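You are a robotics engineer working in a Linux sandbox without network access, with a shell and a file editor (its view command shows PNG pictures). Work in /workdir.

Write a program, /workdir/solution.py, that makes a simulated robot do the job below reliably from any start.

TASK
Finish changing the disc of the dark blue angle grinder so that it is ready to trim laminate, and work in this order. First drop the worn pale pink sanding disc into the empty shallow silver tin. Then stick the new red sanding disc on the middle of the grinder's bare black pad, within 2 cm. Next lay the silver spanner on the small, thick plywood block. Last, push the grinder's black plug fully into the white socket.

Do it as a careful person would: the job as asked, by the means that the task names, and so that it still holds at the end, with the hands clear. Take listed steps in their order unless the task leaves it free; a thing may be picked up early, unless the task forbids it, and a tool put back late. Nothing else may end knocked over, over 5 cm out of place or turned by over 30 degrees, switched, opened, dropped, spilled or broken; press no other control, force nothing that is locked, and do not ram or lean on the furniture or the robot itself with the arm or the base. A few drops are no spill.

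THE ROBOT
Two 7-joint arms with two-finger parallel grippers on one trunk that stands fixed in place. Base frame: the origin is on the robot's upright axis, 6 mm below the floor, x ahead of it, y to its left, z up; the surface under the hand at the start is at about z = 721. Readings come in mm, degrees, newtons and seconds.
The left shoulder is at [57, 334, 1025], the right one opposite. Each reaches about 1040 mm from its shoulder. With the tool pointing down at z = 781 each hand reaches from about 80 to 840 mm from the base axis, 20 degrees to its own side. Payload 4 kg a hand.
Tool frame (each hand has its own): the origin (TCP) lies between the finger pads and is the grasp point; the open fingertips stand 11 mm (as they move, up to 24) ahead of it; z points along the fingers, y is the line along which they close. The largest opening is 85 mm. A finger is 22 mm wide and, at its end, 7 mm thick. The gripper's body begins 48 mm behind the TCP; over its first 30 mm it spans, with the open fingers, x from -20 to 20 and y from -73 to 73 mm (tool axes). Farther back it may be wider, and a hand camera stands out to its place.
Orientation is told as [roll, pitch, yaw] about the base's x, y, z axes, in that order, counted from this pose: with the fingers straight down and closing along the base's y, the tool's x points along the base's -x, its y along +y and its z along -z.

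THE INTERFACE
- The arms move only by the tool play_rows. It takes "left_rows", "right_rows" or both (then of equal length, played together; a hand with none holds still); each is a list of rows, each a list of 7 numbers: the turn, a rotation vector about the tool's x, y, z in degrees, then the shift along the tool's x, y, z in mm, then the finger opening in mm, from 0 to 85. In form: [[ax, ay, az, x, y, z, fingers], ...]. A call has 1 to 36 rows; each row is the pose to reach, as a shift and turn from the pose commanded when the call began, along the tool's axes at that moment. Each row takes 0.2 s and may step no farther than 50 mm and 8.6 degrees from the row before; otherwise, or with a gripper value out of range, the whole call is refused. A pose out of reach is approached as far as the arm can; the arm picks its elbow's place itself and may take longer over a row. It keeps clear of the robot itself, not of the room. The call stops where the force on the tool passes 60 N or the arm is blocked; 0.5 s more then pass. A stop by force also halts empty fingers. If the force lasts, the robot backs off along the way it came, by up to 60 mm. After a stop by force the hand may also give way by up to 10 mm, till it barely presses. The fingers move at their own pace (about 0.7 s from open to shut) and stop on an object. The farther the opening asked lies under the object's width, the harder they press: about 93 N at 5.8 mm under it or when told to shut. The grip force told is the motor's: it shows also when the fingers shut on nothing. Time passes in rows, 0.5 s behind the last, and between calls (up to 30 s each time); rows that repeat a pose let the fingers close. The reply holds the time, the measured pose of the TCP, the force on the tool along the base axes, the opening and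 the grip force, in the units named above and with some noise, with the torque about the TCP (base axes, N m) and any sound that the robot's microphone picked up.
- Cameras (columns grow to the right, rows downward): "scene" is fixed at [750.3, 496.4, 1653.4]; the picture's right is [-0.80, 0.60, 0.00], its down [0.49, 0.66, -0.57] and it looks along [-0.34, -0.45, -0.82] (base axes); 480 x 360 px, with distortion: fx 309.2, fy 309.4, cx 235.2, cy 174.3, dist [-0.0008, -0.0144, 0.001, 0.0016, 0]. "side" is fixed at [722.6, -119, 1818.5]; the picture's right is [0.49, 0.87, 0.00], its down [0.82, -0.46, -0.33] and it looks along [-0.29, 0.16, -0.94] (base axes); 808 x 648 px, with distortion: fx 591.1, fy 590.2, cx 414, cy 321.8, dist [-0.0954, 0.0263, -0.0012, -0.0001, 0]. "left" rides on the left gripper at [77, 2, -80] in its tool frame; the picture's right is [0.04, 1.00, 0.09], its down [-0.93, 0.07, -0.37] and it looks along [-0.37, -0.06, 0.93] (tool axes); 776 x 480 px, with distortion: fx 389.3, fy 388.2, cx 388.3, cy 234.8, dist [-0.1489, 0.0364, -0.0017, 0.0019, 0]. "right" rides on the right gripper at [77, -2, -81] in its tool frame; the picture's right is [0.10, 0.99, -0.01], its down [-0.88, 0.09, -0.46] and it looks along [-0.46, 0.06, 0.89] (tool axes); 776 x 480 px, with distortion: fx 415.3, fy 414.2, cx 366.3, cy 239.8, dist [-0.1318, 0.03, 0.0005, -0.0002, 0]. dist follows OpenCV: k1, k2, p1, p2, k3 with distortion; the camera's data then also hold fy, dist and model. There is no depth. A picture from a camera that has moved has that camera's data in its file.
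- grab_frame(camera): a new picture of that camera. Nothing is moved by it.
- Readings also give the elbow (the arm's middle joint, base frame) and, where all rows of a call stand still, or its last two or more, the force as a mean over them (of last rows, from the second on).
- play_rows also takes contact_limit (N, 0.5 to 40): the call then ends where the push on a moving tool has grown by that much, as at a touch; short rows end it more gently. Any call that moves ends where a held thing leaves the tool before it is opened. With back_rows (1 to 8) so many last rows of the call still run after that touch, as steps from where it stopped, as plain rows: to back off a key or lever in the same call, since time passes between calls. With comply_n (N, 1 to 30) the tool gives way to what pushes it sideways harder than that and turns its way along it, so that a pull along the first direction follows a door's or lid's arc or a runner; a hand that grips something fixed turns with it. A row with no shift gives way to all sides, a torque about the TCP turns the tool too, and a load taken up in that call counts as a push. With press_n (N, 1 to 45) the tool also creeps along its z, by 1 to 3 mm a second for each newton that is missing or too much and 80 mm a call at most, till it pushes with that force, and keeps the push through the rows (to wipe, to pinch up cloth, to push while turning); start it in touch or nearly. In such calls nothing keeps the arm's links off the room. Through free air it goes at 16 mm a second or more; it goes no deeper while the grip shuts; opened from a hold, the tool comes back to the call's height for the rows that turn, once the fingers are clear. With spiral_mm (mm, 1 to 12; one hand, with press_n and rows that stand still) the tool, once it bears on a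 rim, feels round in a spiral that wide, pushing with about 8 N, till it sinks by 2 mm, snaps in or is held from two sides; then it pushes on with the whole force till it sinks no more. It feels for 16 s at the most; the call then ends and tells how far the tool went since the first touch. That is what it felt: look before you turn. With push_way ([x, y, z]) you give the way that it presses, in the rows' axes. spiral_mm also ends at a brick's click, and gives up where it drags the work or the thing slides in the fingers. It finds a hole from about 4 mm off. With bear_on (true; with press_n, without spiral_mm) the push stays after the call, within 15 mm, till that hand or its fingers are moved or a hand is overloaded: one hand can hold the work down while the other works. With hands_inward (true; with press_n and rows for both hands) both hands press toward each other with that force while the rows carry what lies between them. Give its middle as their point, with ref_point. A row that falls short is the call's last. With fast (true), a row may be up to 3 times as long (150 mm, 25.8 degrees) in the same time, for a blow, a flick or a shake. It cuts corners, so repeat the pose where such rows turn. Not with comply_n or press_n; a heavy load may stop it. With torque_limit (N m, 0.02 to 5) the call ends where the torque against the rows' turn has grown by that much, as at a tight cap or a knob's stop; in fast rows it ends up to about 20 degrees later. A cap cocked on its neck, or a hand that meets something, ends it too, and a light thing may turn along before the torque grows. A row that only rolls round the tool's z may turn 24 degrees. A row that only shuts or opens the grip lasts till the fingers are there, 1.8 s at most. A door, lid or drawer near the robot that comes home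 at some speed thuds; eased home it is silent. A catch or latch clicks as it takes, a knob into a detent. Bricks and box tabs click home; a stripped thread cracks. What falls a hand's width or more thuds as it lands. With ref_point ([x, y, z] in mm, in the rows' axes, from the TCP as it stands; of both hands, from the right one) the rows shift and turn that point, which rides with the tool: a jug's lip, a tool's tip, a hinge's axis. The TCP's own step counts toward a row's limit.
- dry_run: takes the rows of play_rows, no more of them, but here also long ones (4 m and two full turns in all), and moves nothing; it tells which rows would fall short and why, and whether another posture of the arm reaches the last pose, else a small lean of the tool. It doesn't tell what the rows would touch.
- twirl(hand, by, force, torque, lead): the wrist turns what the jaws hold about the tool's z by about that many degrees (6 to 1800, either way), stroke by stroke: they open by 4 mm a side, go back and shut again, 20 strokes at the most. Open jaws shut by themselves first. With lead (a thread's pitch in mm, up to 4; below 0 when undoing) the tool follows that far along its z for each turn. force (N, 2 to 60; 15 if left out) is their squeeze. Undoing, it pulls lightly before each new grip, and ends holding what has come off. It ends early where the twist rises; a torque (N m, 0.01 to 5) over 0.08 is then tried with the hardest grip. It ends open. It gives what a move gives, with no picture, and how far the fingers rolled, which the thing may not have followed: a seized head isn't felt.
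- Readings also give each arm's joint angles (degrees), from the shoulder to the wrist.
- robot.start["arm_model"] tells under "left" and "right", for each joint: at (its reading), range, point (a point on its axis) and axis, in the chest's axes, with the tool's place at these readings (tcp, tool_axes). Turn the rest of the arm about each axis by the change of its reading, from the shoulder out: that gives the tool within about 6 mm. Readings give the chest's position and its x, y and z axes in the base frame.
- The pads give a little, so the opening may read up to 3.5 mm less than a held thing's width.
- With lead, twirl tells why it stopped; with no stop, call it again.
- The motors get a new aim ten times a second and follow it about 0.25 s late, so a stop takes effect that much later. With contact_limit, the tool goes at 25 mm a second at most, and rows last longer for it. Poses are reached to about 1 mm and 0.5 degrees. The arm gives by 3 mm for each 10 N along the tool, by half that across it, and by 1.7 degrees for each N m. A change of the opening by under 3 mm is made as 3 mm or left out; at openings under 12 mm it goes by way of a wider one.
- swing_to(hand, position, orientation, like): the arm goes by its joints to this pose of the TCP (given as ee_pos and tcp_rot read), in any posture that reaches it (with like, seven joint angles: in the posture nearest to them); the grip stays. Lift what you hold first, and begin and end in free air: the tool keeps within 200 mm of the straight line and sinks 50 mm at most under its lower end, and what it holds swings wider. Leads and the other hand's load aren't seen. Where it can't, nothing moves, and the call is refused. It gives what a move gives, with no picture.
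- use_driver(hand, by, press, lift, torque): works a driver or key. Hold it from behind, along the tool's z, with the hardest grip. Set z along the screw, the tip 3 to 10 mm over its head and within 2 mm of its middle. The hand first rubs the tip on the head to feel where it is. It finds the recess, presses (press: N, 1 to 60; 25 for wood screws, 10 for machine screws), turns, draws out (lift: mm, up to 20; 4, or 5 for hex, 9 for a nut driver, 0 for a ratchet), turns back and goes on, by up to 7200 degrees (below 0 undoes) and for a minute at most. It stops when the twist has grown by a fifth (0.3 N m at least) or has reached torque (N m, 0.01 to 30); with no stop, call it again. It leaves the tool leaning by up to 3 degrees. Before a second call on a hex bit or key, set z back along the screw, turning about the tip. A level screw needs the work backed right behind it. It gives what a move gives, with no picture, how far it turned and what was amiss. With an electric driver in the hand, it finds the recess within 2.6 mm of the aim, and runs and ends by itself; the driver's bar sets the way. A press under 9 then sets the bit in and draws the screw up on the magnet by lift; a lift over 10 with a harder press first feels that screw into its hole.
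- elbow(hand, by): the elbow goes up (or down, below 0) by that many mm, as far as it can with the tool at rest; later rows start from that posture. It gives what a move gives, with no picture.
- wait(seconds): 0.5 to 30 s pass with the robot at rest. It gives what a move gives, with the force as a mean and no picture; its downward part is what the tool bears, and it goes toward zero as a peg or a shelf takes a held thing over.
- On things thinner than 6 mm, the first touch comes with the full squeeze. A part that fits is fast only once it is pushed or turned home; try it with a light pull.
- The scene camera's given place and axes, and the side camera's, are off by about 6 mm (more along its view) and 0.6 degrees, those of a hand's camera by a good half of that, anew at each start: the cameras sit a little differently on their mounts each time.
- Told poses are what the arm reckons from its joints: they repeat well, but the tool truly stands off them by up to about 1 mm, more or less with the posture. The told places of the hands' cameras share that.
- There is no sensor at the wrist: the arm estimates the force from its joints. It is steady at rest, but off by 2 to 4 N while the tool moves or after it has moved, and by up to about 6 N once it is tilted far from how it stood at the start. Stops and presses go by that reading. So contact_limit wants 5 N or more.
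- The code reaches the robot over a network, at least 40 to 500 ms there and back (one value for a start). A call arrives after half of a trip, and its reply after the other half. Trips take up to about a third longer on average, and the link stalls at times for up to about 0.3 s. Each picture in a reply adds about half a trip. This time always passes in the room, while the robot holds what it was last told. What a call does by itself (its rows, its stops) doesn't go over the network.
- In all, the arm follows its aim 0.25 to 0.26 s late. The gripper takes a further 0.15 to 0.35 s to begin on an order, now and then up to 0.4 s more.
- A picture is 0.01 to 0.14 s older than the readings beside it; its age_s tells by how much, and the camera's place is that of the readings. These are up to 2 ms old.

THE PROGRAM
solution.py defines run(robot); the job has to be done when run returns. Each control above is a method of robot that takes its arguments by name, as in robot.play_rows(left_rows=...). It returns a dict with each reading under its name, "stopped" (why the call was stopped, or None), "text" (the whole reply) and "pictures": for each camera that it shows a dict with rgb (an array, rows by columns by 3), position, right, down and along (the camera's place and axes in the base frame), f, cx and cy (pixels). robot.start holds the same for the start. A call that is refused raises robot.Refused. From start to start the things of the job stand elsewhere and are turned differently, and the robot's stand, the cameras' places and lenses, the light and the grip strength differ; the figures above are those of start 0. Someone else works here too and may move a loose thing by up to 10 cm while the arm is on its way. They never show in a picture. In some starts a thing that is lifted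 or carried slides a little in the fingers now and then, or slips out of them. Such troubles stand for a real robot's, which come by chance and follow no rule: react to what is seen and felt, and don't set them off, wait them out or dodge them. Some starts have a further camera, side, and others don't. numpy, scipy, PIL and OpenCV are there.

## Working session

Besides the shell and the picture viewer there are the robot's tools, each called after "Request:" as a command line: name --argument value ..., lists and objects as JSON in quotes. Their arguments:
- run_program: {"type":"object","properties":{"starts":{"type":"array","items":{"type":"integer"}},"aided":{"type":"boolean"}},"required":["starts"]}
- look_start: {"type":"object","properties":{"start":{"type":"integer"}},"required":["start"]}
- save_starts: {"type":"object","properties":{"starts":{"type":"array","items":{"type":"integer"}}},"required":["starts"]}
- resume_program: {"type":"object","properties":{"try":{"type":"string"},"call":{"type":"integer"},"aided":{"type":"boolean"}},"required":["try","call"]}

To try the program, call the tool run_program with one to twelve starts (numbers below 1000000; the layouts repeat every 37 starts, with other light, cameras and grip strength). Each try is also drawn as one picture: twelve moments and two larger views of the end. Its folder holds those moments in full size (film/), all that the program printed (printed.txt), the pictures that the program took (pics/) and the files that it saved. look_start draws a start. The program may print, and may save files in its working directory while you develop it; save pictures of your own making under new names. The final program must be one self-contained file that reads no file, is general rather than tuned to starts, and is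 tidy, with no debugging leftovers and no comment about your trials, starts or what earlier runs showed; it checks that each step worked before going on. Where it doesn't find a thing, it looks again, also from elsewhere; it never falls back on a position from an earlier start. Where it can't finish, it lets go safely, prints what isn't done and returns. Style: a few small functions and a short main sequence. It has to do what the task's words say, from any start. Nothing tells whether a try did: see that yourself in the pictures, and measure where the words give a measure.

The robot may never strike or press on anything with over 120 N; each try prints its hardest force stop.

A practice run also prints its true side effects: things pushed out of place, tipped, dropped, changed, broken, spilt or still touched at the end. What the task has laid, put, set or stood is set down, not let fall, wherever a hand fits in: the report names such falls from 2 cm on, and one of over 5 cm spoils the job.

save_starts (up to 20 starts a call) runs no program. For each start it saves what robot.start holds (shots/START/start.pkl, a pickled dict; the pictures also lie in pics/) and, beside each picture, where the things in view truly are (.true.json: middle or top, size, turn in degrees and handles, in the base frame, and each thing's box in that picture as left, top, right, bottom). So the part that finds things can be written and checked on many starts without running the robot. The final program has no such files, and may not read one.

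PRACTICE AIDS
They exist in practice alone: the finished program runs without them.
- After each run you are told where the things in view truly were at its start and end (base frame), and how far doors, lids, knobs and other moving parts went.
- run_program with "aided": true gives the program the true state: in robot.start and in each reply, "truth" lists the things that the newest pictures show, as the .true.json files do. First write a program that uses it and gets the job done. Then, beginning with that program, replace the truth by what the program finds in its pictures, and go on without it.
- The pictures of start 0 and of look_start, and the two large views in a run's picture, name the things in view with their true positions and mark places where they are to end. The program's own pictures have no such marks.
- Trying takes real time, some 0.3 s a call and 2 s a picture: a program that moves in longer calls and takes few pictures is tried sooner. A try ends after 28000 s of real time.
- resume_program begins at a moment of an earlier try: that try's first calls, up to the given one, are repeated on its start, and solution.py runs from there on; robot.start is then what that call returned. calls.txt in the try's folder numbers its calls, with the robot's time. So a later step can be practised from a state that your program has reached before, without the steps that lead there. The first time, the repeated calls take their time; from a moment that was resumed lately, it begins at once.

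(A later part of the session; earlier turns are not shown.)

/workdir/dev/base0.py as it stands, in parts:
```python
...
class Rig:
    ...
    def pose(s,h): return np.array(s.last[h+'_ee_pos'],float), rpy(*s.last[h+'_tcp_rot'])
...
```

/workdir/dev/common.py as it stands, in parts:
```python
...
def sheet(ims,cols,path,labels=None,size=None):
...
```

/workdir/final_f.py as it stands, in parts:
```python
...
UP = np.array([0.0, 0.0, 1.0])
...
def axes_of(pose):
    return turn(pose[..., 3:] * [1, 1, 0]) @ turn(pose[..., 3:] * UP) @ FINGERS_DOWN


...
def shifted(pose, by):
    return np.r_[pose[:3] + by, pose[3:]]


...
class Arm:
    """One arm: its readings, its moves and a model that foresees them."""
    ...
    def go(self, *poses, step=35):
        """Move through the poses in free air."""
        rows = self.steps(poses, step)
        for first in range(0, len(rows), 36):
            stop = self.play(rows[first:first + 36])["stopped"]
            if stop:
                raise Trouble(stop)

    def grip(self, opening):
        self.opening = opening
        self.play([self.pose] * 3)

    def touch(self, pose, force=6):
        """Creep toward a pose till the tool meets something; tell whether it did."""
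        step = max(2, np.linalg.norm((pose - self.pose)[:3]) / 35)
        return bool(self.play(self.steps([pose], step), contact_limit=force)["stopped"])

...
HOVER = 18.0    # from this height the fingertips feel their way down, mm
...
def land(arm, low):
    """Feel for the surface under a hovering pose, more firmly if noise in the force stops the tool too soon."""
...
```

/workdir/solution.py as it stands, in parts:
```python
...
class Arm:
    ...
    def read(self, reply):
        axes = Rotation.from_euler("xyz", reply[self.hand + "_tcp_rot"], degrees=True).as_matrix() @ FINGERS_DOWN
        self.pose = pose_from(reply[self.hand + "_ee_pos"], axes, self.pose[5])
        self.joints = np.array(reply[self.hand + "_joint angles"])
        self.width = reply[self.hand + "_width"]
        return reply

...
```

View /tmp/a.png

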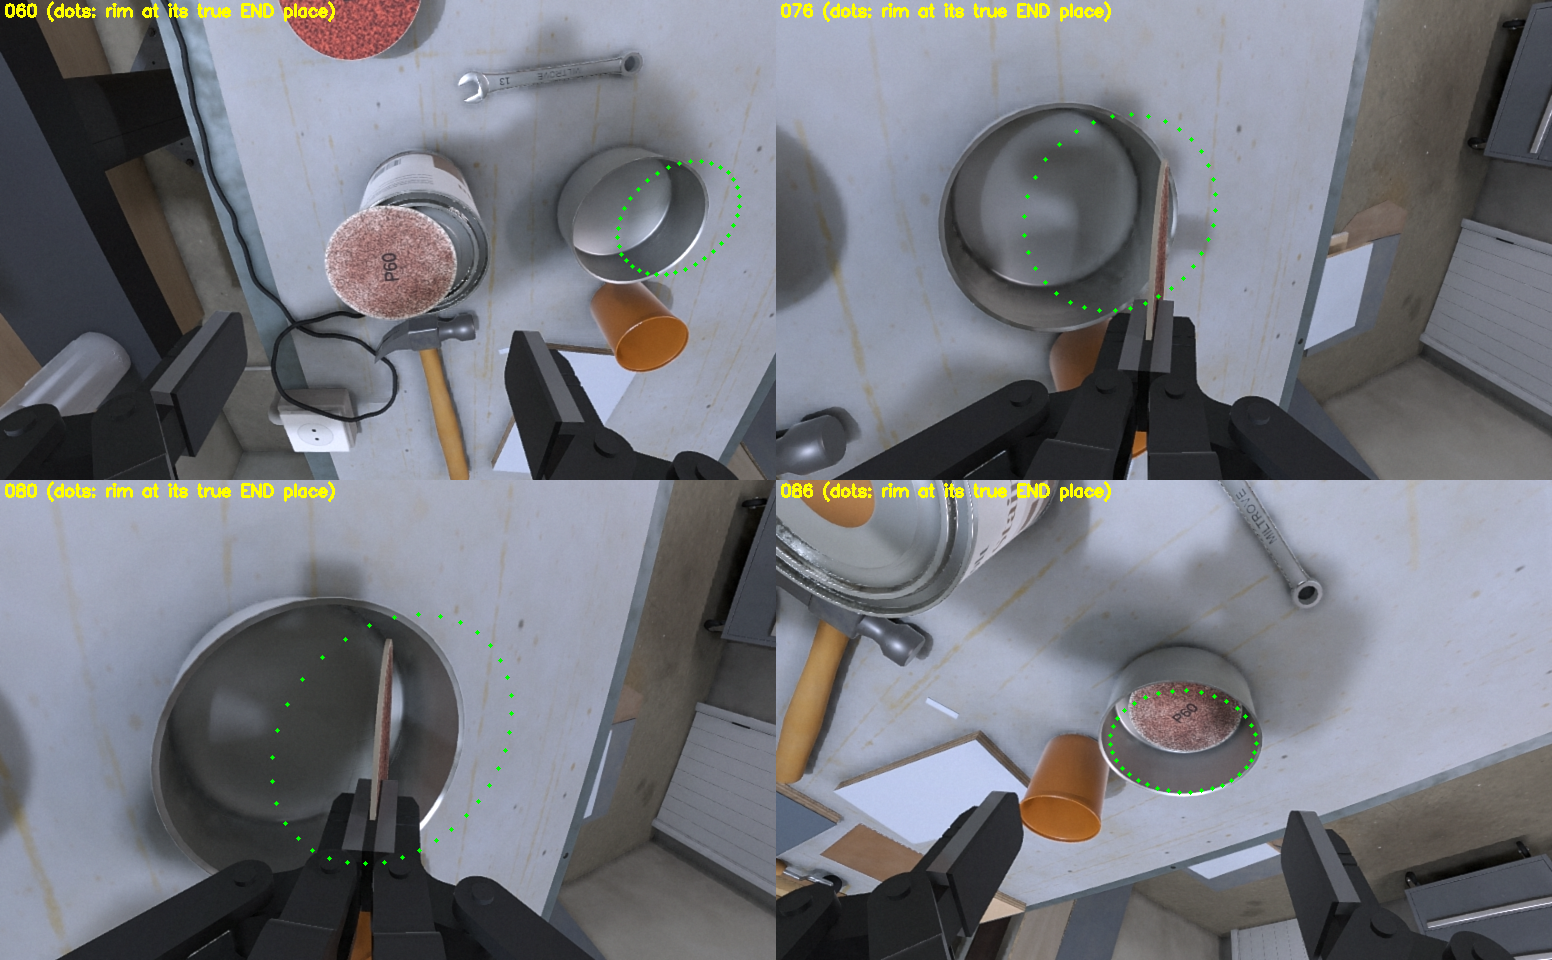

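```bash
cd /workdir && cmp solution.py runs/102_start240/solution.py && cmp solution.py runs/101_start230/solution.py && echo "solution.py is the tested file"; grep -nE "open\(|truth|pickle|imwrite|imread|\.save|print\(" solution.py; grep -nE "^(import|from) " solution.py; python3 -c "import ast;ast.parse(open('solution.py').read());print('parses')"
```

```text
solution.py is the tested file
1326:            print(f"Not done: {', '.join(name for name, _ in STEPS[index:])} ({trouble}).")
6:import contextlib
7:import copy
8:import itertools
9:from collections import namedtuple
10:from dataclasses import dataclass
12:import cv2
13:import numpy as np
14:from scipy import ndimage, optimize
15:from scipy.spatial.transform import Rotation
parses
```

```bash
cd /workdir && cat dev/resume.py dev/build.py; ls dev src; cat src/dbg* 2>/dev/null | head -80
```

```text
# resume.py RUN_START PIC body.txt : builds a solution.py with restore(robot) giving the Shop as at that picture
from lab import *
import subprocess
r,i,body=sys.argv[1],int(sys.argv[2]),sys.argv[3]
S=meta(r); p=S[i]
L=lambda x:x.tolist() if hasattr(x,'tolist') else [L(a) for a in x] if isinstance(x,(tuple,list)) else x
err={q['hand']:L(q['err']) for q in S if q['bench']}
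T=p['truth']; stands=p.get('stands') or {k:(top(T[n]),np.eye(3),T[n]['size'][0]/98,0) for k,n in(('worn disc','wood stain tin'),('new disc','small wax polish tin')) if n in T}
open('/tmp/res.txt','w').write(f'''

def restore(robot):
    K={{k.name:k for k in globals().values() if isinstance(k,Kind)}}
    mk=lambda n,t: Thing(K[n],np.array(t[0]),np.array(t[1]),t[2],t[3])
    shop=Shop(robot); shop.bench={float(p['bench'])}
    shop.things={{K[n]:mk(n,t) for n,t in {({n:L(t) for n,t in p['things'].items()})}.items()}}
    shop.stands={{K[n]:mk(n,t) for n,t in {({n:L(t) for n,t in stands.items()})}.items()}}
    shop.scale=shop.things[PAD].scale
    for a in shop.arms:
        a.camera_error=np.array({err}.get(a.hand,[0]*6)); st={({h:L(v) for h,v in p['arms'].items()})}[a.hand]
        a.pose[5]=st[0][5]+wrap(a.pose[5]-st[0][5]); a.opening=min(85,a.width)
        if st[2]: a.load=mk(st[3],st[2]); a.taken_at=np.array(st[5]); a.opening=0
    return shop
'''+open(body).read())
subprocess.run(['python3','build.py','/tmp/res.txt'])
import glob,sys,re
s=''.join(open(f).read() for f in sorted(glob.glob('/workdir/src/[a-z]_*.py')))
if 'final' in sys.argv: s=''.join(l for l in s.splitlines(True) if not (l.strip().startswith('log(') or l.rstrip().endswith('# log')))
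else: s+=open('/workdir/dev/logging.txt').read()+''.join(open(f).read() for f in sys.argv[1:])
compile(s,'s','exec'); open('/workdir/solution.py','w').write(s); print(len(s.splitlines()),'lines')
dev:
aux0.py
base0.py
build.py
c1.py
common.py
e1.py
e2.py
e3.py
e4.py
e5.py
e6.py
e7.py
ed.py
ends.py
fake.py
ff.sh
fs.sh
fs2.sh
hand.py
hold.py
hold2.py
hold3.py
hold4.py
hold5.py
keep.sh
kin0.py
lab.py
lg.sh
logging.txt
p1.py
p10.py
p11.py
p12.py
p13.py
p2.py
p3.py
p4.py
p5.py
p6.py
p7.py
p8.py
p9.py
pics.py
q.sh
q1.py
q2.py
q3.py
q4.py
q5.py
q6.py
q7.py
q8.py
resume.py
state.py
stress.sh
strip.py
sv.py
t1.py
t2.py
t3.py
t4.py
t5.py
t6.py
t7.py
t8.py
t_127.py
t_a.py
t_b.py
t_c.py
t_d.py
t_e.py
t_f.py
t_g.py
t_h.py
t_i.py
t_pad.py
t_roll.py
t_s2.py
t_sp.py
t_sp2.py
t_sp3.py
t_stuck.py
v1.py
v2.py
v3.py
x_survey.txt

src:
a_arm.py
b_view.py
c_find.py
d_plug.py
e_shop.py
f_steps.py
```

```bash
cd /workdir && sed -n 1,345p solution.py
```

```text
"""Change the grinder's disc, lay the spanner on the block and plug the grinder in.

Things are found by their outlines and colours in the hand cameras' pictures, moves are
planned round what was found, and each step is checked by another look.
"""
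import contextlib
import copy
import itertools
from collections import namedtuple
from dataclasses import dataclass

import cv2
import numpy as np
from scipy import ndimage, optimize
from scipy.spatial.transform import Rotation

UP = np.array([0.0, 0.0, 1.0])
FINGERS_DOWN = np.diag([-1.0, 1.0, -1.0])
WIDE = 85.0     # largest opening of the fingers, mm
TIP = 24.0      # nearly shut fingertips stand this far ahead of the TCP
ELBOW_OUT = [-30, 28, -75, 85, 28, 90, 135]
AMPLE = 1500    # a budget that allows for awkward routes
BLOCKED = 1e4   # the cost of a route that cannot be taken
TRANSIT = 4     # so many legs of a route lead to above its goal


class Trouble(Exception):
    """A step did not work."""


class NoWay(Trouble):
    """An arm cannot get where it should."""


class Unseen(Trouble):
    """The pictures do not show a thing."""


# ---------------------------------------------------------------- geometry
# A pose is [x, y, z, lean_x, lean_y, yaw]: the tool points down, is turned by
# yaw about the vertical and then leaned by a level rotation vector (degrees).

def unit(v):
    return v / np.linalg.norm(v, axis=-1, keepdims=True)


def heading(angle):
    angle = np.radians(angle)
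    return np.stack([np.cos(angle), np.sin(angle), 0 * angle], -1)


def bearing(v):
    return np.degrees(np.arctan2(v[1], v[0]))


def wrap(angle, period=360):
    return (angle + period / 2) % period - period / 2


def turn(vector):
    return Rotation.from_rotvec(vector, degrees=True).as_matrix()


def turn_of(matrix):
    return Rotation.from_matrix(matrix).as_rotvec(degrees=True)


def axes_of(pose):
    return turn(pose[..., 3:] * [1, 1, 0]) @ turn(pose[..., 3:] * UP) @ FINGERS_DOWN


def pose_at(place, yaw=0.0, lean=0.0, toward=0.0):
    """The pose whose fingers lean out of the vertical toward a bearing."""
    return np.r_[place, lean * heading(toward - 90)[:2], yaw]


def pose_from(place, axes, near_yaw):
    pose = pose_at(place, 0, np.degrees(np.arccos(np.clip(-axes[2, 2], -1, 1))), bearing(axes[:, 2]))
    yaw = bearing(turn(pose[3:]).T @ axes[:, 1]) - 90
    return np.r_[pose[:5], near_yaw + wrap(yaw - near_yaw)]


def shifted(pose, by):
    return np.r_[pose[:3] + by, pose[3:]]


def at_height(pose, z):
    return np.r_[pose[:2], z, pose[3:]]


def by_point(pose, point=TIP * UP):
    """The pose that has a point of the tool, such as its fingertips, where this one has the TCP."""
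    return shifted(pose, -axes_of(pose) @ point)


def gaps(points, posts):
    """Distances from points to posts, which are upright cylinders [x, y, foot, top, radius]."""
    points, (x, y, foot, top, radius) = np.float32(points), np.float32(posts).T
    aside = np.sqrt((points[..., :1] - x) ** 2 + (points[..., 1:2] - y) ** 2) - radius
    above = np.maximum(points[..., 2:] - top, foot - points[..., 2:])
    return np.sqrt(aside.clip(0) ** 2 + above.clip(0) ** 2) + np.maximum(aside, above).clip(None, 0)


# -------------------------------------------------------------------- arms

class Arm:
    """One arm: its readings, its moves and a model that foresees them."""

    def __init__(self, robot, hand):
        self.robot, self.hand = robot, hand
        self.side = 1 if hand == "left" else -1
        model = robot.start["arm_model"][hand]
        chest, origin = np.array(robot.start["chest axes"]), np.array(robot.start["chest position"])
        self.zero, self.limits = np.array(model["at"]), np.array(model["range"]).T
        self.pivots, self.hinges = model["point"] @ chest + origin, unit(model["axis"] @ chest)
        self.zero_tcp, self.zero_axes = model["tcp"] @ chest + origin, turn(turn_of((model["tool_axes"] @ chest).T))
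        self.pose, self.opening = np.zeros(6), WIDE
        self.haven = None       # the last pose in free air
        self.load = None        # the thing held, in the tool's frame
        self.taken_at = None    # the pose in which it was gripped
        self.taken_from = WIDE  # the opening from which the fingers shut on it
        self.camera_error = np.zeros(6)
        self.read(robot.start)

    def read(self, reply):
        axes = Rotation.from_euler("xyz", reply[self.hand + "_tcp_rot"], degrees=True).as_matrix() @ FINGERS_DOWN
        self.pose = pose_from(reply[self.hand + "_ee_pos"], axes, self.pose[5])
        self.joints = np.array(reply[self.hand + "_joint angles"])
        self.width = reply[self.hand + "_width"]
        return reply

    def play(self, poses, **options):
        poses, axes = np.array(poses), axes_of(self.pose)
        rows = np.c_[turn_of(axes.T @ axes_of(poses)), (poses[:, :3] - self.pose[:3]) @ axes,
                     np.full(len(poses), self.opening)]
        reply = self.robot.play_rows(**{self.hand + "_rows": rows.tolist()}, **options)
        self.pose = (self.pose + poses[-1]) / 2
        return self.read(reply)

    def steps(self, poses, step):
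        rows = [self.pose]
        for pose in poses:
            way = pose - rows[-1]
            count = max(np.linalg.norm(way[:3]) / step, (np.linalg.norm(way[3:5]) + abs(way[5])) / 8)
            rows += list(np.linspace(rows[-1], pose, int(count) + 2)[1:])
        return rows[1:]

    def go(self, *poses, step=35):
        """Move through the poses in free air."""
        rows = self.steps(poses, step)
        for first in range(0, len(rows), 36):
            stop = self.play(rows[first:first + 36])["stopped"]
            if stop:
                raise Trouble(stop)

    def grip(self, opening):
        self.opening = opening
        self.play([self.pose] * 3)

    def touch(self, pose, force=6):
        """Creep toward a pose till the tool meets something; tell whether it did."""
        step = max(2, np.linalg.norm((pose - self.pose)[:3]) / 35)
        return bool(self.play(self.steps([pose], step), contact_limit=force)["stopped"])

    def press(self, force, poses, **options):
        """Go through the poses while pushing straight down."""
        return self.play(poses, press_n=force, push_way=(-UP @ axes_of(self.pose)).tolist(), **options)

    def forward(self, joints):
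        """Tool places and axes, and the joints' points and axes, for rows of joint angles."""
        axes, shift, points, hinges = np.tile(np.eye(3), (len(joints), 1, 1)), 0, [], []
        for angle, pivot, hinge in zip((joints - self.zero).T, self.pivots, self.hinges):
            points.append(axes @ pivot + shift)
            hinges.append(axes @ hinge)
            axes = axes @ turn(angle[:, None] * hinge)
            shift = points[-1] - axes @ pivot
        return axes @ self.zero_tcp + shift, axes @ self.zero_axes, np.stack(points, 1), np.stack(hinges, 1)

    def follow(self, joints, poses):
        """The least change of the joints that reaches the nearby poses, and what is left over."""
        goal = axes_of(poses)
        for _ in range(3):
            place, axes, points, hinges = self.forward(joints)
            miss = np.c_[(poses[:, :3] - place) / 300, np.radians(turn_of(goal @ axes.mT))]
            rates = np.concatenate([np.cross(hinges, place[:, None] - points) / 300, hinges], 2)
            change = rates @ np.linalg.solve(rates.mT @ rates + 1e-3 * np.eye(6), miss[..., None])
            joints = np.clip(joints + np.degrees(change[..., 0]).clip(-20, 20), *self.limits)
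        return joints, points, 300 * np.linalg.norm(miss, axis=1)

    def balls(self, poses, points, loaded=False):
        """Hand, camera, forearm and load as balls: their centres at each pose, and their radii."""
        jaw = self.width / 2
        half = np.array([[6, jaw + 3, 18, 6], [-6, jaw + 3, 18, 6], [0, jaw + 6, -5, 12], [0, jaw + 16, -30, 16],
                         [0, 45 + jaw / 4, -62 - jaw / 4, 20], [0, 8, -95, 40], [-40, 8, -97, 22], [55, 25, -150, 30]])
        middle = [[0, 0, -145, 46], [0, 0, -200, 48], [0, 0, -255, 48], [77, 0, -90, 28]]
        balls = np.r_[half, half * [1, -1, 1, 1], middle]
        if loaded and self.load:
            balls = np.r_[balls, np.insert(self.load.outline()[0][::4], 3, 6, axis=1)]
        forearm = np.linspace(points[:, 5], points[:, 3], 4, axis=1)
        return (np.concatenate([poses[:, None, :3] + balls[:, :3] @ axes_of(poses).mT, forearm], 1),
                np.r_[balls[:, 3], [55] * 4])

    def posts(self):
        centres, radii = self.balls(self.pose[None], self.forward(self.joints[None])[2])
        return np.c_[centres[0, :, :2], centres[0, :, 2] - radii, centres[0, :, 2] + radii, radii].tolist()

    def rate(self, routes, posts, skip=0):
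        """What it costs to follow each route, but for its first legs: more near posts and the joints' limits,
        BLOCKED beyond them. An upper arm that comes upright costs too, since the shoulder may flip there."""
        joints, last = np.tile(self.joints, (len(routes), 1)), self.pose
        gap = play = slant = np.inf
        for leg, goal in enumerate(routes.swapaxes(0, 1)):
            count = int(np.abs((goal - last) / [35, 35, 35, 10, 10, 15]).max()) + 2
            for poses in np.linspace(last, goal, count):
                joints, points, miss = self.follow(joints, poses)
                if leg < skip:
                    continue
                centres, radii = self.balls(poses, points, leg <= TRANSIT)
                at_start = (20 - np.abs(poses - self.pose).max(1) / 3).clip(0) * (leg < TRANSIT)
                nearest = (gaps(centres, posts) - radii[:, None]).min(1)
                gap = np.minimum(gap, nearest + at_start[:, None] - 10 * (leg < TRANSIT))
                room = np.c_[joints - self.limits[0], self.limits[1] - joints, joints[:, 3] - 8]
                play, slant = np.minimum(play, room.min(1) - miss + at_start), np.minimum(slant, np.abs(joints[:, 1]))
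            last = goal
        cost = ((20 - gap).clip(0) ** 2).sum(1) / 6 + 3 * (12 - play).clip(0) + 5 * (10 - slant).clip(0)
        return cost + BLOCKED * ((gap.min(1) < -3) | (play < (-5 if skip else 0.5)))

    def transits(self, goal, heights, lanes=(580, 500, 440, 380), turns=([0, 0], [0, 1], [1, 1])):
        """Ways to get above a goal: straight, or along a lane across the bench, turning before, on or after it."""
        for z in heights:
            start, end = (at_height(pose, max(pose[2], z)) for pose in (self.pose, goal))
            yield [start, start, end, end]
            for x, lean, yaws in itertools.product(lanes, (1, 0), turns):
                lane = np.array([start, end]) * [0, 1, 1, lean, lean, 1] + [x, 0, 0, 0, 0, 0]
                lane[:, 5] = lane[yaws, 5]
                yield [start, *lane, end]

    def best_route(self, poses, posts, heights):
        """The cheapest way to the poses. While that is awkward, the corners of the best few are varied."""
        routes = np.array([[*transit, *poses] for transit in self.transits(poses[0], heights)])
        chance = np.random.default_rng(0)
        for spread in (1, 0.7, 0.4, 0):
            legs = np.diff(np.insert(routes[:, :TRANSIT + 1], 0, self.pose, axis=1), axis=1)
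            detours = np.linalg.norm(legs, axis=2).sum(1) - np.linalg.norm(poses[0] - self.pose)
            costs = self.rate(routes, posts) + detours / 40
            routes = routes[np.tile(costs.argsort()[:8], 12)]
            if costs.min() < 100 * spread ** 3:
                break
            routes[8:, 1:3] = chance.normal(routes[8:, 1:3], np.multiply(spread, [60, 110, 40, 10, 10, 25]))
            routes[8:, 1:3, :3] = routes[8:, 1:3, :3].clip([350, -550, heights[0]], [850, 550, 1200])
        return routes[0], costs.min()

    def choose(self, options, posts, bench, budget):
        """Of options (cost, poses) the cheapest that can be done within the budget: the way to it, and its poses."""
        options = list(options)
        if not options:
            raise NoWay("there is no hold for the fingers")
        costs, goals = map(np.array, zip(*options))
        drafts = np.array([[*transit, *poses] for poses in goals
                           for transit in self.transits(poses[0], [0], lanes=[540], turns=[[0, 1]])])
        hopes = costs + self.rate(drafts, posts, TRANSIT).reshape(len(goals), -1).min(1)
        best, least = None, budget
        while hopes.min() < least:
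            index = hopes.argmin()
            route, cost = self.best_route(goals[index], posts, (bench + 100, bench + 180, bench + 270, 1130))
            if costs[index] + cost < least:
                best, least = route, costs[index] + cost
            hopes += 20 + 40 * (np.abs(goals[:, 0, 5] - goals[index, 0, 5]) < 15)
            hopes[index] = BLOCKED
        if best is None:
            raise NoWay(f"the {self.hand} arm has no free way there")
        return np.split(best, [TRANSIT])

    def unwind(self, *poses):
        """Swing into the posture with the elbow up and out, at the first of the poses that allows it."""
        for pose in poses:
            angles = Rotation.from_matrix(axes_of(pose) @ FINGERS_DOWN).as_euler("xyz", degrees=True)
            with contextlib.suppress(self.robot.Refused):
                reply = self.robot.swing_to(hand=self.hand, position=pose[:3].tolist(), orientation=angles.tolist(),
                                            like=ELBOW_OUT)
                self.pose = pose
                return self.read(reply)


# ---------------------------------------------------------------- pictures

class View:
    """A picture from a hand's camera. Its colours are kept as logarithms
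    against the white of the bench: lightness, redness and yellowness."""

    def __init__(self, arm, picture):
        self.arm = arm
        fx, fy = picture["f"], picture.get("fy", picture["f"])
        self.lens = np.array([[fx, 0, picture["cx"]], [0, fy, picture["cy"]], [0, 0, 1]])
        self.distortion = np.array(picture.get("dist", np.zeros(5)), float)
        self.told = np.array(picture["position"]), np.c_[picture["right"], picture["down"], picture["along"]]
        self.correct(arm.camera_error)
        self.grey = cv2.cvtColor(picture["rgb"], cv2.COLOR_RGB2GRAY)
        self.free = np.pad(np.ones_like(self.grey, np.float32)[3:-3, 3:-3], 3)
        self.hide_gripper(arm)
        logs = np.log(cv2.GaussianBlur(picture["rgb"].astype(np.float32), (0, 0), 0.7) + 15)
        unclipped = (self.free > 0) & (picture["rgb"].max(2) < 250)
        white = np.median(logs[unclipped & (self.grey >= np.percentile(self.grey[unclipped], 75))], 0)
        logs = np.minimum(logs - white, np.log(np.float32(270)) - white.max())
        self.colour = logs @ np.float32([[1 / 3, 1, 0], [1 / 3, -1, 1], [1 / 3, 0, -1]])

    def correct(self, error):
        place, axes = self.told
        self.place, self.axes = place + axes @ error[:3], axes @ turn(error[3:])

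    def hide_gripper(self, arm):
        jaw = arm.width / 2
        tip = np.interp(arm.width, [40, 65, WIDE], [TIP, 20, 11]) + 5
        for side in (1, -1):
            outline = [(jaw - 4, tip), (jaw + 14, tip), (78, -45), (78, -62), (0, -62), (jaw - 4, -30)]
            corners = np.array([[x, side * y, z] for y, z in outline for x in (-17, 17)])
            self.hide(arm.pose[:3] + corners @ axes_of(arm.pose).T)

    def hide(self, corners):
        cv2.fillConvexPoly(self.free, cv2.convexHull(self.project(corners).astype(np.int32)), 0)

    def without(self, posts):
        """The view with what lies behind these upright cylinders left out."""
        view = copy.copy(self)
        view.free = self.free.copy()
        for x, y, foot, top, radius in posts:
            rim = radius * heading(np.arange(0, 360, 20)) + [x, y, 0]
            view.hide(np.r_[rim + foot * UP, rim + top * UP])
        return view

    def project(self, points):
        seen = (points - self.place) @ self.axes
        x, y = np.moveaxis(seen[..., :2] / seen[..., 2:].clip(1), -1, 0).clip(-3, 3)
        k1, k2, p1, p2, k3 = self.distortion
        r = x * x + y * y
        gain = 1 + r * (k1 + r * (k2 + r * k3)) + 2 * p1 * y + 2 * p2 * x
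        return np.stack([x * gain + p2 * r, y * gain + p1 * r], -1) * self.lens.diagonal()[:2] + self.lens[:2, 2]

    def rays(self, pixels):
        flat = cv2.undistortPointsIter(np.reshape(pixels, (-1, 1, 2)).astype(float), self.lens, self.distortion,
                                       None, None, (cv2.TERM_CRITERIA_COUNT, 20, 0))[:, 0]
        return unit(np.c_[flat, np.ones(len(flat))] @ self.axes.T)

    def sample(self, points):
        """Colours at a grid of points in the room, and whether the picture shows them."""
```

```bash
cd /workdir && cat > /tmp/diag.txt <<'E'


def run(robot):
    arm = Arm(robot, "left"); arm.opening = 32
    play = Arm.play
    def logged(self, poses, **o):
        r = play(self, poses, **o)
        print(o, 'pose', np.round(self.pose, 1), 'w', self.width, 'F', r['left_ft_force'], 'grip', r['left_grasp_force'], r['stopped'])
        return r
    Arm.play = logged
    print('start', np.round(arm.pose, 1), 'axes', np.round(axes_of(arm.pose), 2).tolist())
    low = shifted(arm.pose, -72 * UP)
    print('planned z', low[2] - HOVER)
    try:
        land(arm, low)
    except Trouble as t:
        print(t)
    robot.grab_frame(camera="left")
    arm.grip(0)
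    robot.grab_frame(camera="left")
    arm.grip(0)
    arm.go(shifted(arm.pose, 5 * UP))
    arm.grip(0)
    robot.grab_frame(camera="left")
E
cat final_f.py /tmp/diag.txt > solution.py
```

```text
(no output)
```

Request:
resume_program --try "102_start243" --call 123

```text
start 243: the program crashed; ended at 304 s after 7 calls; force stops 0; side effects: the hand isn't clear of spanner; picture: runs/103_start243/film.png
truly, at the start (base frame, mm): used sanding disc middle [514.0, -62.0, 812.0], turned 91.0 degrees; shallow tin middle [719.0, 10.0, 725.0], turned 13.0 degrees; new coarse disc middle [502.0, 119.0, 772.0], turned 91.0 degrees; grinder pad face top [668.0, 397.0, 795.0], turned 91.0 degrees; spanner middle [745.0, 100.0, 705.0], turned 167.0 degrees; plywood block middle [418.0, 249.0, 709.0], turned -153.0 degrees; grinder plug middle [410.0, -200.0, 721.0], turned -24.0 degrees; socket middle [385.0, -347.0, 730.0], turned 91.0 degrees; glue spreader middle [592.0, 251.0, 965.0], turned 176.0 degrees; cut-off glue bottle middle [592.0, 251.0, 833.0], turned 151.0 degrees; wood stain tin middle [533.0, -56.0, 756.0], turned 91.0 degrees; claw hammer middle [546.0, -345.0, 715.0], turned 98.0 degrees; laminate chip middle [624.0, -242.0, 702.0], turned 169.0 degrees; small wax polish tin middle [502.0, 119.0, 736.0], turned 91.0 degrees; amber screw tub middle [748.0, -208.0, 738.0], turned 123.0 degrees; grinder pad middle [668.0, 397.0, 789.0], turned to 0.0 degrees (shut 0.0, open 360.0)
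truly, at the end (base frame, mm): used sanding disc middle [723.0, 11.0, 706.0], turned 78.0 degrees; shallow tin middle [720.0, 13.0, 725.0], turned 13.0 degrees; new coarse disc middle [672.0, 395.0, 795.0], turned 21.0 degrees; grinder pad face top [668.0, 397.0, 795.0], turned 91.0 degrees; spanner middle [744.0, 99.0, 705.0], turned 166.0 degrees; plywood block middle [418.0, 249.0, 709.0], turned -153.0 degrees; grinder plug middle [410.0, -200.0, 721.0], turned -24.0 degrees; socket middle [385.0, -347.0, 730.0], turned 91.0 degrees; laminate chip middle [723.0, 247.0, 702.0], turned -124.0 degrees; small wax polish tin middle [503.0, 121.0, 736.0], turned 91.0 degrees; cut-off glue bottle middle [592.0, 251.0, 833.0], turned 151.0 degrees; laminate chip middle [736.0, 326.0, 702.0], turned 111.0 degrees; wood stain tin middle [533.0, -56.0, 756.0], turned 91.0 degrees; glue spreader middle [592.0, 251.0, 965.0], turned 176.0 degrees; grinder pad middle [668.0, 397.0, 789.0], turned to 0.0 degrees (shut 0.0, open 360.0); angle grinder middle [556.0, 394.0, 735.0], turned 1.0 degrees
truly, parts that move: grinder pad turns from 0 (shut) to 360 (open) degrees: 0 at the start, 0 to 0 on the way, 0 at the end; grinder switch slides from 0 (shut) to 10 (open) mm: 0 at the start, 0 to 0 on the way, 0 at the end
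start [ 7.011e+02  1.102e+02  8.149e+02  2.000e-01 -0.000e+00  1.669e+02] axes [[0.97, -0.23, 0.0], [-0.23, -0.97, 0.0], [-0.0, -0.0, -1.0]]
planned z 724.9
{'contact_limit': 6} pose [ 7.015e+02  1.104e+02  7.435e+02  2.000e-01 -0.000e+00  1.669e+02] w 32.0 F [-1.1, 0.2, 1.4] grip 0.0 None
{'contact_limit': 6} pose [ 7.014e+02  1.097e+02  7.274e+02  1.000e-01 -1.000e-01  1.669e+02] w 32.0 F [-0.4, 1.3, 3.4] grip 0.1 stopped in row 12 (left hand): the force on the tool changed by as much as was asked; the commanded pose now lies on the row's line, as far along as the tool got
{} pose [ 7.027e+02  1.095e+02  7.304e+02  1.000e-01 -2.000e-01  1.669e+02] w 0.0 F [-1.5, -1.0, 5.5] grip 48.9 None
{} pose [ 7.027e+02  1.095e+02  7.304e+02  1.000e-01 -2.000e-01  1.669e+02] w 0.0 F [-1.7, -0.9, 5.6] grip 48.9 None
{} pose [ 7.011e+02  1.100e+02  7.323e+02  1.000e-01 -0.000e+00  1.669e+02] w 0.0 F [-0.8, 0.4, 2.4] grip 46.0 stopped in row 1 (left hand): the held thing left the tool; the commanded pose is now the measured one
Traceback (most recent call last):
  File "solution.py", line 1350, in run
    arm.go(shifted(arm.pose, 5 * UP))
    ~~~~~~^^^^^^^^^^^^^^^^^^^^^^^^^^^
  File "solution.py", line 154, in go
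    raise Trouble(stop)
<run_path>.Trouble: stopped in row 1 (left hand): the held thing left the tool; the commanded pose is now the measured one
```

```bash
cd /workdir && cp final_f.py solution.py && d=$(ls -d runs/* | tail -1) && echo $d && cat $d/printed.txt && ls $d/pics | tail
```

```text
runs/103_start243
start [ 7.011e+02  1.102e+02  8.149e+02  2.000e-01 -0.000e+00  1.669e+02] axes [[0.97, -0.23, 0.0], [-0.23, -0.97, 0.0], [-0.0, -0.0, -1.0]]
planned z 724.9
{'contact_limit': 6} pose [ 7.015e+02  1.104e+02  7.435e+02  2.000e-01 -0.000e+00  1.669e+02] w 32.0 F [-1.1, 0.2, 1.4] grip 0.0 None
{'contact_limit': 6} pose [ 7.014e+02  1.097e+02  7.274e+02  1.000e-01 -1.000e-01  1.669e+02] w 32.0 F [-0.4, 1.3, 3.4] grip 0.1 stopped in row 12 (left hand): the force on the tool changed by as much as was asked; the commanded pose now lies on the row's line, as far along as the tool got
{} pose [ 7.027e+02  1.095e+02  7.304e+02  1.000e-01 -2.000e-01  1.669e+02] w 0.0 F [-1.5, -1.0, 5.5] grip 48.9 None
{} pose [ 7.027e+02  1.095e+02  7.304e+02  1.000e-01 -2.000e-01  1.669e+02] w 0.0 F [-1.7, -0.9, 5.6] grip 48.9 None
{} pose [ 7.011e+02  1.100e+02  7.323e+02  1.000e-01 -0.000e+00  1.669e+02] w 0.0 F [-0.8, 0.4, 2.4] grip 46.0 stopped in row 1 (left hand): the held thing left the tool; the commanded pose is now the measured one
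Traceback (most recent call last):
  File "solution.py", line 1350, in run
    arm.go(shifted(arm.pose, 5 * UP))
    ~~~~~~^^^^^^^^^^^^^^^^^^^^^^^^^^^
  File "solution.py", line 154, in go
    raise Trouble(stop)
<run_path>.Trouble: stopped in row 1 (left hand): the held thing left the tool; the commanded pose is now the measured one
151_left.json
151_left.png
155_left.json
155_left.png
157_left.json
157_left.png
```

```bash
cd /workdir/dev && python3 - <<'E'
from common import *
ims=[cv2.imread(f'/workdir/runs/103_start243/pics/{n}_left.png')[:,:,::-1] for n in ('155','157')]
sheet(ims,2,'/tmp/a.png',['landed','shut'])
E
cd /workdir; grep -l "missed the spanner" runs/*/printed.txt | wc -l; grep -c "missed the spanner" runs/*/printed.txt | grep -v ':0'; ls runs | wc -l; cat dev/logging.txt
```

```text
14
runs/019_start0/printed.txt:2
runs/019_start2/printed.txt:1
runs/020_start67/printed.txt:1
runs/023_start40/printed.txt:5
runs/029_start40/printed.txt:2
runs/034_start77/printed.txt:2
runs/034_start89/printed.txt:1
runs/034_start92/printed.txt:1
runs/034_start95/printed.txt:2
runs/038_start102/printed.txt:1
runs/038_start106/printed.txt:1
runs/038_start107/printed.txt:1
runs/051_start119/printed.txt:1
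runs/074_start169/printed.txt:2
307


import pickle, time
_LOG=open('log.txt','w'); _SHOTS=[]; _T={'t':0}; _TRUTH={}
np.set_printoptions(suppress=True,linewidth=200)
def log(*a):
    print('%5.0f c%d p%d'%(_T['t'],_T.get('n',0),len(_SHOTS)),*a,file=_LOG,flush=True)
    if a[0]=='TROUBLE': print(' '.join(map(str,a[1:]))[:110])
_look=Shop.look
def _look2(self,arm):
    r=self.robot.grab_frame(camera=arm.hand); p=r['pictures'][arm.hand]; _T['n']=_T.get('n',0)+1
    for t in r.get('truth') or []:
        o=_TRUTH.get(t['name']); _TRUTH[t['name']]=t
        if o and 'centre' in t and t['name'] not in('grinder cord','laminate chip') and np.abs(np.subtract(t['centre'],o['centre'])).max()>2:
            log('   truth',t['name'],o['centre'],'->',t['centre'],'yaw',t.get('yaw'),'tilt',t.get('tilt'))
    for a in self.arms:
        if a.load: log('   load',a.load.from_tool(a.pose).place.round(1),'w',a.width)
    _SHOTS.append(dict({k:v for k,v in p.items() if k!='rgb'},hand=arm.hand,pose=arm.pose.copy(),width=arm.width,err=arm.camera_error,truth=dict(_TRUTH),
        arms={a.hand:(a.pose.copy(),a.width,a.load and tuple(a.load[1:]),a.load and a.load.kind.name,a.joints,getattr(a,'taken_at',None),a.opening) for a in self.arms},bench=self.bench,stands={k.name:tuple(t[1:]) for k,t in self.stands.items()},things={k.name:tuple(t[1:]) for k,t in self.things.items()}))
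    pickle.dump(_SHOTS,open('meta.pkl','wb'))
    return View(arm,p)
Shop.look=_look2
_read=Arm.read
def _read2(self,reply):
    _read(self,reply); _T['t']=reply['time_s']; _T['n']=_T.get('n',-2)+1
    if reply.get('stopped') or reply.get('heard') or (self.load and abs(self.width-_T.get('w',0))>.25):
        log('   .',self.hand,self.pose.round(1),'w',self.width,'F',reply[self.hand+'_ft_force'],reply.get('heard') or '',(reply.get('stopped') or '')[:150])
    _T['w']=self.width
    return reply
_grasp=grasp
def grasp(arm,*a):
    try: _grasp(arm,*a)
    finally: log('   grasp',arm.pose.round(1),'w',arm.width)
Arm.read=_read2
```

View /tmp/a.png

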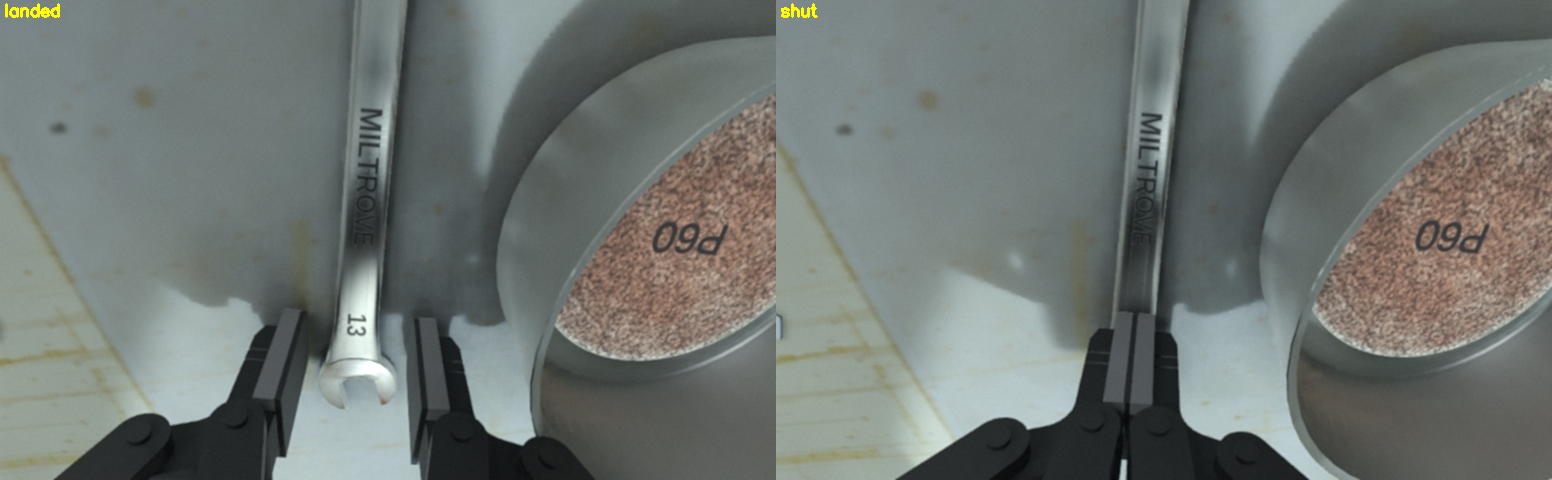

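```bash
cd /workdir && cat > /tmp/diag.txt <<'E'


def run(robot):
    arm = Arm(robot, "left"); arm.opening = 32
    top = arm.pose.copy(); x = axes_of(top)[:, 0]
    for inward in (10, 14, 6, 3, 0, 10):
        above = shifted(top, inward * x - 50 * UP)
        try:
            arm.go(above)
            land(arm, shifted(above, -22 * UP))
            z = arm.pose[2]
            arm.grip(0)
            print('inward', inward, 'landed z', round(z, 1), 'shut z', round(arm.pose[2], 1), 'width', arm.width)
            arm.grip(32)
            arm.go(above)
        except Trouble as t:
            print(inward, t)
    arm.go(top)
E
cat final_f.py /tmp/diag.txt > solution.py
```

```text
(no output)
```

Request:
resume_program --try "102_start243" --call 123

```text
start 243: the program ran to its end; ended at 360 s after 37 calls; force stops 0; side effects: none; picture: runs/104_start243/film.png
truly, at the start (base frame, mm): used sanding disc middle [514.0, -62.0, 812.0], turned 91.0 degrees; shallow tin middle [719.0, 10.0, 725.0], turned 13.0 degrees; new coarse disc middle [502.0, 119.0, 772.0], turned 91.0 degrees; grinder pad face top [668.0, 397.0, 795.0], turned 91.0 degrees; spanner middle [745.0, 100.0, 705.0], turned 167.0 degrees; plywood block middle [418.0, 249.0, 709.0], turned -153.0 degrees; grinder plug middle [410.0, -200.0, 721.0], turned -24.0 degrees; socket middle [385.0, -347.0, 730.0], turned 91.0 degrees; glue spreader middle [592.0, 251.0, 965.0], turned 176.0 degrees; cut-off glue bottle middle [592.0, 251.0, 833.0], turned 151.0 degrees; wood stain tin middle [533.0, -56.0, 756.0], turned 91.0 degrees; claw hammer middle [546.0, -345.0, 715.0], turned 98.0 degrees; laminate chip middle [624.0, -242.0, 702.0], turned 169.0 degrees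; small wax polish tin middle [502.0, 119.0, 736.0], turned 91.0 degrees; amber screw tub middle [748.0, -208.0, 738.0], turned 123.0 degrees; grinder pad middle [668.0, 397.0, 789.0], turned to 0.0 degrees (shut 0.0, open 360.0)
truly, at the end (base frame, mm): used sanding disc middle [726.0, 11.0, 706.0], turned 78.0 degrees; shallow tin middle [722.0, 10.0, 725.0], turned 13.0 degrees; new coarse disc middle [672.0, 395.0, 795.0], turned 21.0 degrees; grinder pad face top [668.0, 397.0, 795.0], turned 91.0 degrees; spanner middle [743.0, 103.0, 705.0], turned 160.0 degrees; plywood block middle [418.0, 249.0, 709.0], turned -153.0 degrees; grinder plug middle [410.0, -200.0, 721.0], turned -24.0 degrees; socket middle [385.0, -347.0, 730.0], turned 91.0 degrees; cut-off glue bottle middle [592.0, 251.0, 833.0], turned 151.0 degrees; laminate chip middle [723.0, 247.0, 702.0], turned -124.0 degrees; small wax polish tin middle [503.0, 121.0, 736.0], turned 91.0 degrees; glue spreader middle [592.0, 251.0, 965.0], turned 176.0 degrees; wood stain tin middle [533.0, -56.0, 756.0], turned 91.0 degrees; laminate chip middle [736.0, 326.0, 702.0], turned 111.0 degrees; grinder pad middle [668.0, 397.0, 789.0], turned to 0.0 degrees (shut 0.0, open 360.0); grinder switch middle [578.0, 364.0, 729.0], slid to 0.0 (shut 0.0, open 10.0)
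truly, parts that move: grinder pad turns from 0 (shut) to 360 (open) degrees: 0 at the start, 0 to 0 on the way, 0 at the end; grinder switch slides from 0 (shut) to 10 (open) mm: 0 at the start, 0 to 0 on the way, 0 at the end
inward 10 landed z 728.4 shut z 730.2 width 0.0
inward 14 landed z 729.4 shut z 730.4 width 0.0
inward 6 landed z 729.3 shut z 729.8 width 0.0
inward 3 landed z 726.5 shut z 730.2 width 0.0
inward 0 landed z 725.1 shut z 725.5 width 18.0
inward 10 landed z 727.4 shut z 730.1 width 0.0
```

```bash
cd /workdir && cp final_f.py solution.py; sed -n 420,432p solution.py; for f in runs/074_start169 runs/051_start119 runs/038_start102 runs/038_start106 runs/038_start107; do echo == $f; grep -B6 "missed the spanner" $f/log.txt | cut -c1-200; done
```

```text
WORN = Kind("worn disc", 118, ring(49), 0, 15, (-0.35, 0.22, 0.09), (0.5, 0.12, 0.12), 0.38)
NEW = Kind("new disc", 72, ring(49), 0, 15, (-0.65, 0.55, 0.08), (0.5, 0.2, 0.2), 0.45)
PAD = Kind("grinder pad", 100, ring(48), 0, 15, (-1.1, 0, 0.02), (0.55, 0.1, 0.1))
TIN = Kind("shallow tin", 51, ring(60), 0, 15, (-0.45, 0, 0.02), (0.5, 0.1, 0.1), 0.22)
TUB = Kind("screw tub", 76, ring(35), 0, 10, (-0.9, 0.45, 0.62), (0.6, 0.25, 0.3), 0)
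BLOCK = Kind("plywood block", 18, oblong(136, 97), 180, 15, (-0.1, 0.11, 0.16), (0.45, 0.08, 0.09))
SPANNER_ENDS = np.r_[ring(10.3, -75, 15)[2:-1], ring(6, -75, 10), ring(14, 70.5, 16)[np.r_[-6:-1, 2:7]]]
SPANNER = Kind("spanner", 4, np.r_[SPANNER_ENDS, sides(115, 13.4, 16, taper=4.5)], 360, 0,
               (-0.3, 0.07, 0.08), (0.9, 0.22, 0.25), 0.28, beyond=np.r_[sides(240, 13, 2), sides(270, 13, 2)], parts=2)
SOCKET = Kind("socket", 43, np.r_[oblong(83, 83), ring(2.9, -9.6, 12), ring(2.9, 9.6, 12)],
              180, 12, (0.05, 0, 0), (0.6, 0.12, 0.12))
BOTTLE = Kind("glue bottle", 8, ring(38), 0, 22, (-0.6, 0.42, 0.12), (0.5, 0.25, 0.2), 0)
== runs/074_start169
  288 c119 p38 find spanner 3 [703.4  98.1 704.6] 0.16 0.14 scale 1.01
  292 c120 p38 choose left [703. 109. 815.   0.  -0. 167.] cost 58 gap 12 (15) play 32
  297 c122 p39 stayed spanner [-1. -0.] 0.33
  309 c124 p39    . left [703.6 108.4 727.1  -0.6  -0.3 167.3] w 32.0 F [-0.5, 2.4, -1.3]  stopped in row 14 (left hand): the force on the tool changed by as much as was asked; the commanded pose now 
  309 c124 p39 land True -2.0
  311 c125 p39    grasp [704.6 109.3 730.6   0.1  -0.2 167.3] w 0.0
  311 c125 p39 TROUBLE spanner the fingers missed the spanner
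--
  335 c134 p42 find spanner 3 [703.6 109.6 704.8] 0.17 0.35 scale 1.01
  338 c135 p42 choose left [701. 110. 815.   0.  -0. 167.] cost 57 gap 13 (15) play 32
  344 c137 p43 stayed spanner [-0.2  0.1] 0.33
  355 c139 p43    . left [701.6 108.9 727.4  -0.2  -0.2 167.2] w 31.7 F [0.0, 1.2, 1.8]  stopped in row 12 (left hand): the force on the tool changed by as much as was asked; the commanded pose now li
  355 c139 p43 land True -2.4
  357 c140 p43    grasp [702.8 109.1 730.3  -0.1   0.1 167.3] w 0.0
  357 c140 p43 TROUBLE spanner the fingers missed the spanner
== runs/051_start119
  372 c132 p41 find spanner 3 [807.1 169.6 770.9] 0.18 0.21 scale 1.13
  376 c133 p41 choose left [786. 138. 883.   6. -11.  29.] cost 25 gap 19 (0) play 10
  380 c135 p42 stayed spanner [ 1.4 -0.6] 0.56
  393 c137 p42    . left [786.3 137.8 790.9   5.9 -10.8  28.9] w 31.6 F [0.1, 0.8, -0.2]  stopped in row 14 (left hand): the force on the tool changed by as much as was asked; the commanded pose now l
  393 c137 p42 land True 1.6
  395 c138 p42    grasp [785.8 137.8 791.4   5.9 -10.9  28.9] w 0.0
  395 c138 p42 TROUBLE spanner the fingers missed the spanner
== runs/038_start102
  388 c146 p46 on block [ 10.5 -55.8   4. ]
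  391 c147 p46 choose left [524. 130. 839.   3.  -1. -16.] cost 15 gap 16 (18) play 32
  395 c149 p47 stayed spanner [0.3 1.5] 0.31
  407 c151 p47    . left [523.9 129.1 747.5   3.   -0.9 -15.5] w 31.6 F [-1.6, 0.3, 1.0]  stopped in row 14 (left hand): the force on the tool changed by as much as was asked; the commanded pose now l
  407 c151 p47 land True 1.6
  409 c152 p47    grasp [524.4 128.5 749.1   3.1  -0.5 -15.5] w 0.0
  409 c152 p47 TROUBLE spanner the fingers missed the spanner
== runs/038_start106
  350 c139 p43 on block [-13.7 -38.6   5.2]
  354 c140 p43 choose left [444. 216. 815.   0.  -0.  71.] cost 2 gap 19 (21) play 25
  358 c142 p44 stayed spanner [1.5 1.5] 0.34
  370 c144 p44    . left [444.6 216.2 731.7   0.2   0.   70.5] w 31.6 F [-1.0, -1.2, 2.9]  stopped in row 9 (left hand): the force on the tool changed by as much as was asked; the commanded pose now l
  370 c144 p44 land True -6.5
  372 c145 p44    grasp [444.6 216.2 732.4   0.2   0.   70.5] w 0.0
  372 c145 p44 TROUBLE spanner the fingers missed the spanner
== runs/038_start107
  305 c121 p38 find spanner 3 [641.7 -24.4 721.6] 0.32 0.42 scale 0.97
  308 c122 p38 choose left [642. -24. 832.   0.  -0.  54.] cost 22 gap 10 (5) play 24
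  314 c124 p39 stayed spanner [ 1.6 -0.6] 0.54
  326 c126 p39    . left [642.  -24.7 739.4   0.   -0.1  54.3] w 32.5 F [-0.5, -0.8, 1.6]  stopped in row 13 (left hand): the force on the tool changed by as much as was asked; the commanded pose now 
  326 c126 p39 land True 2.2
  327 c127 p39    grasp [642.  -24.4 740.    0.   -0.1  54.3] w 0.0
  327 c127 p39 TROUBLE spanner the fingers missed the spanner
```

```bash
cd /workdir && cat > /tmp/diag.txt <<'E'


def run(robot):
    arm = Arm(robot, "left"); arm.opening = 32
    top = arm.pose.copy(); x = axes_of(top)[:, 0]
    for inward in (10, 14, 6, 0, 20, 25):
        above = shifted(top, inward * x - 50 * UP)
        try:
            arm.go(above)
            land(arm, shifted(above, -22 * UP))
            z = arm.pose[2]
            arm.grip(22)
            w = arm.width
            t = arm.touch(shifted(arm.pose, -8 * UP))
            z2 = arm.pose[2]
            arm.grip(0)
            print('inward', inward, 'landed z', round(z, 1), 'w', w, 'again', t, round(z2, 1), 'shut z', round(arm.pose[2], 1), 'width', arm.width)
            arm.grip(24)
            arm.go(above)
            arm.grip(32)
        except Trouble as t:
            print(inward, t)
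    arm.go(top)
E
cat final_f.py /tmp/diag.txt > solution.py
```

```text
(no output)
```

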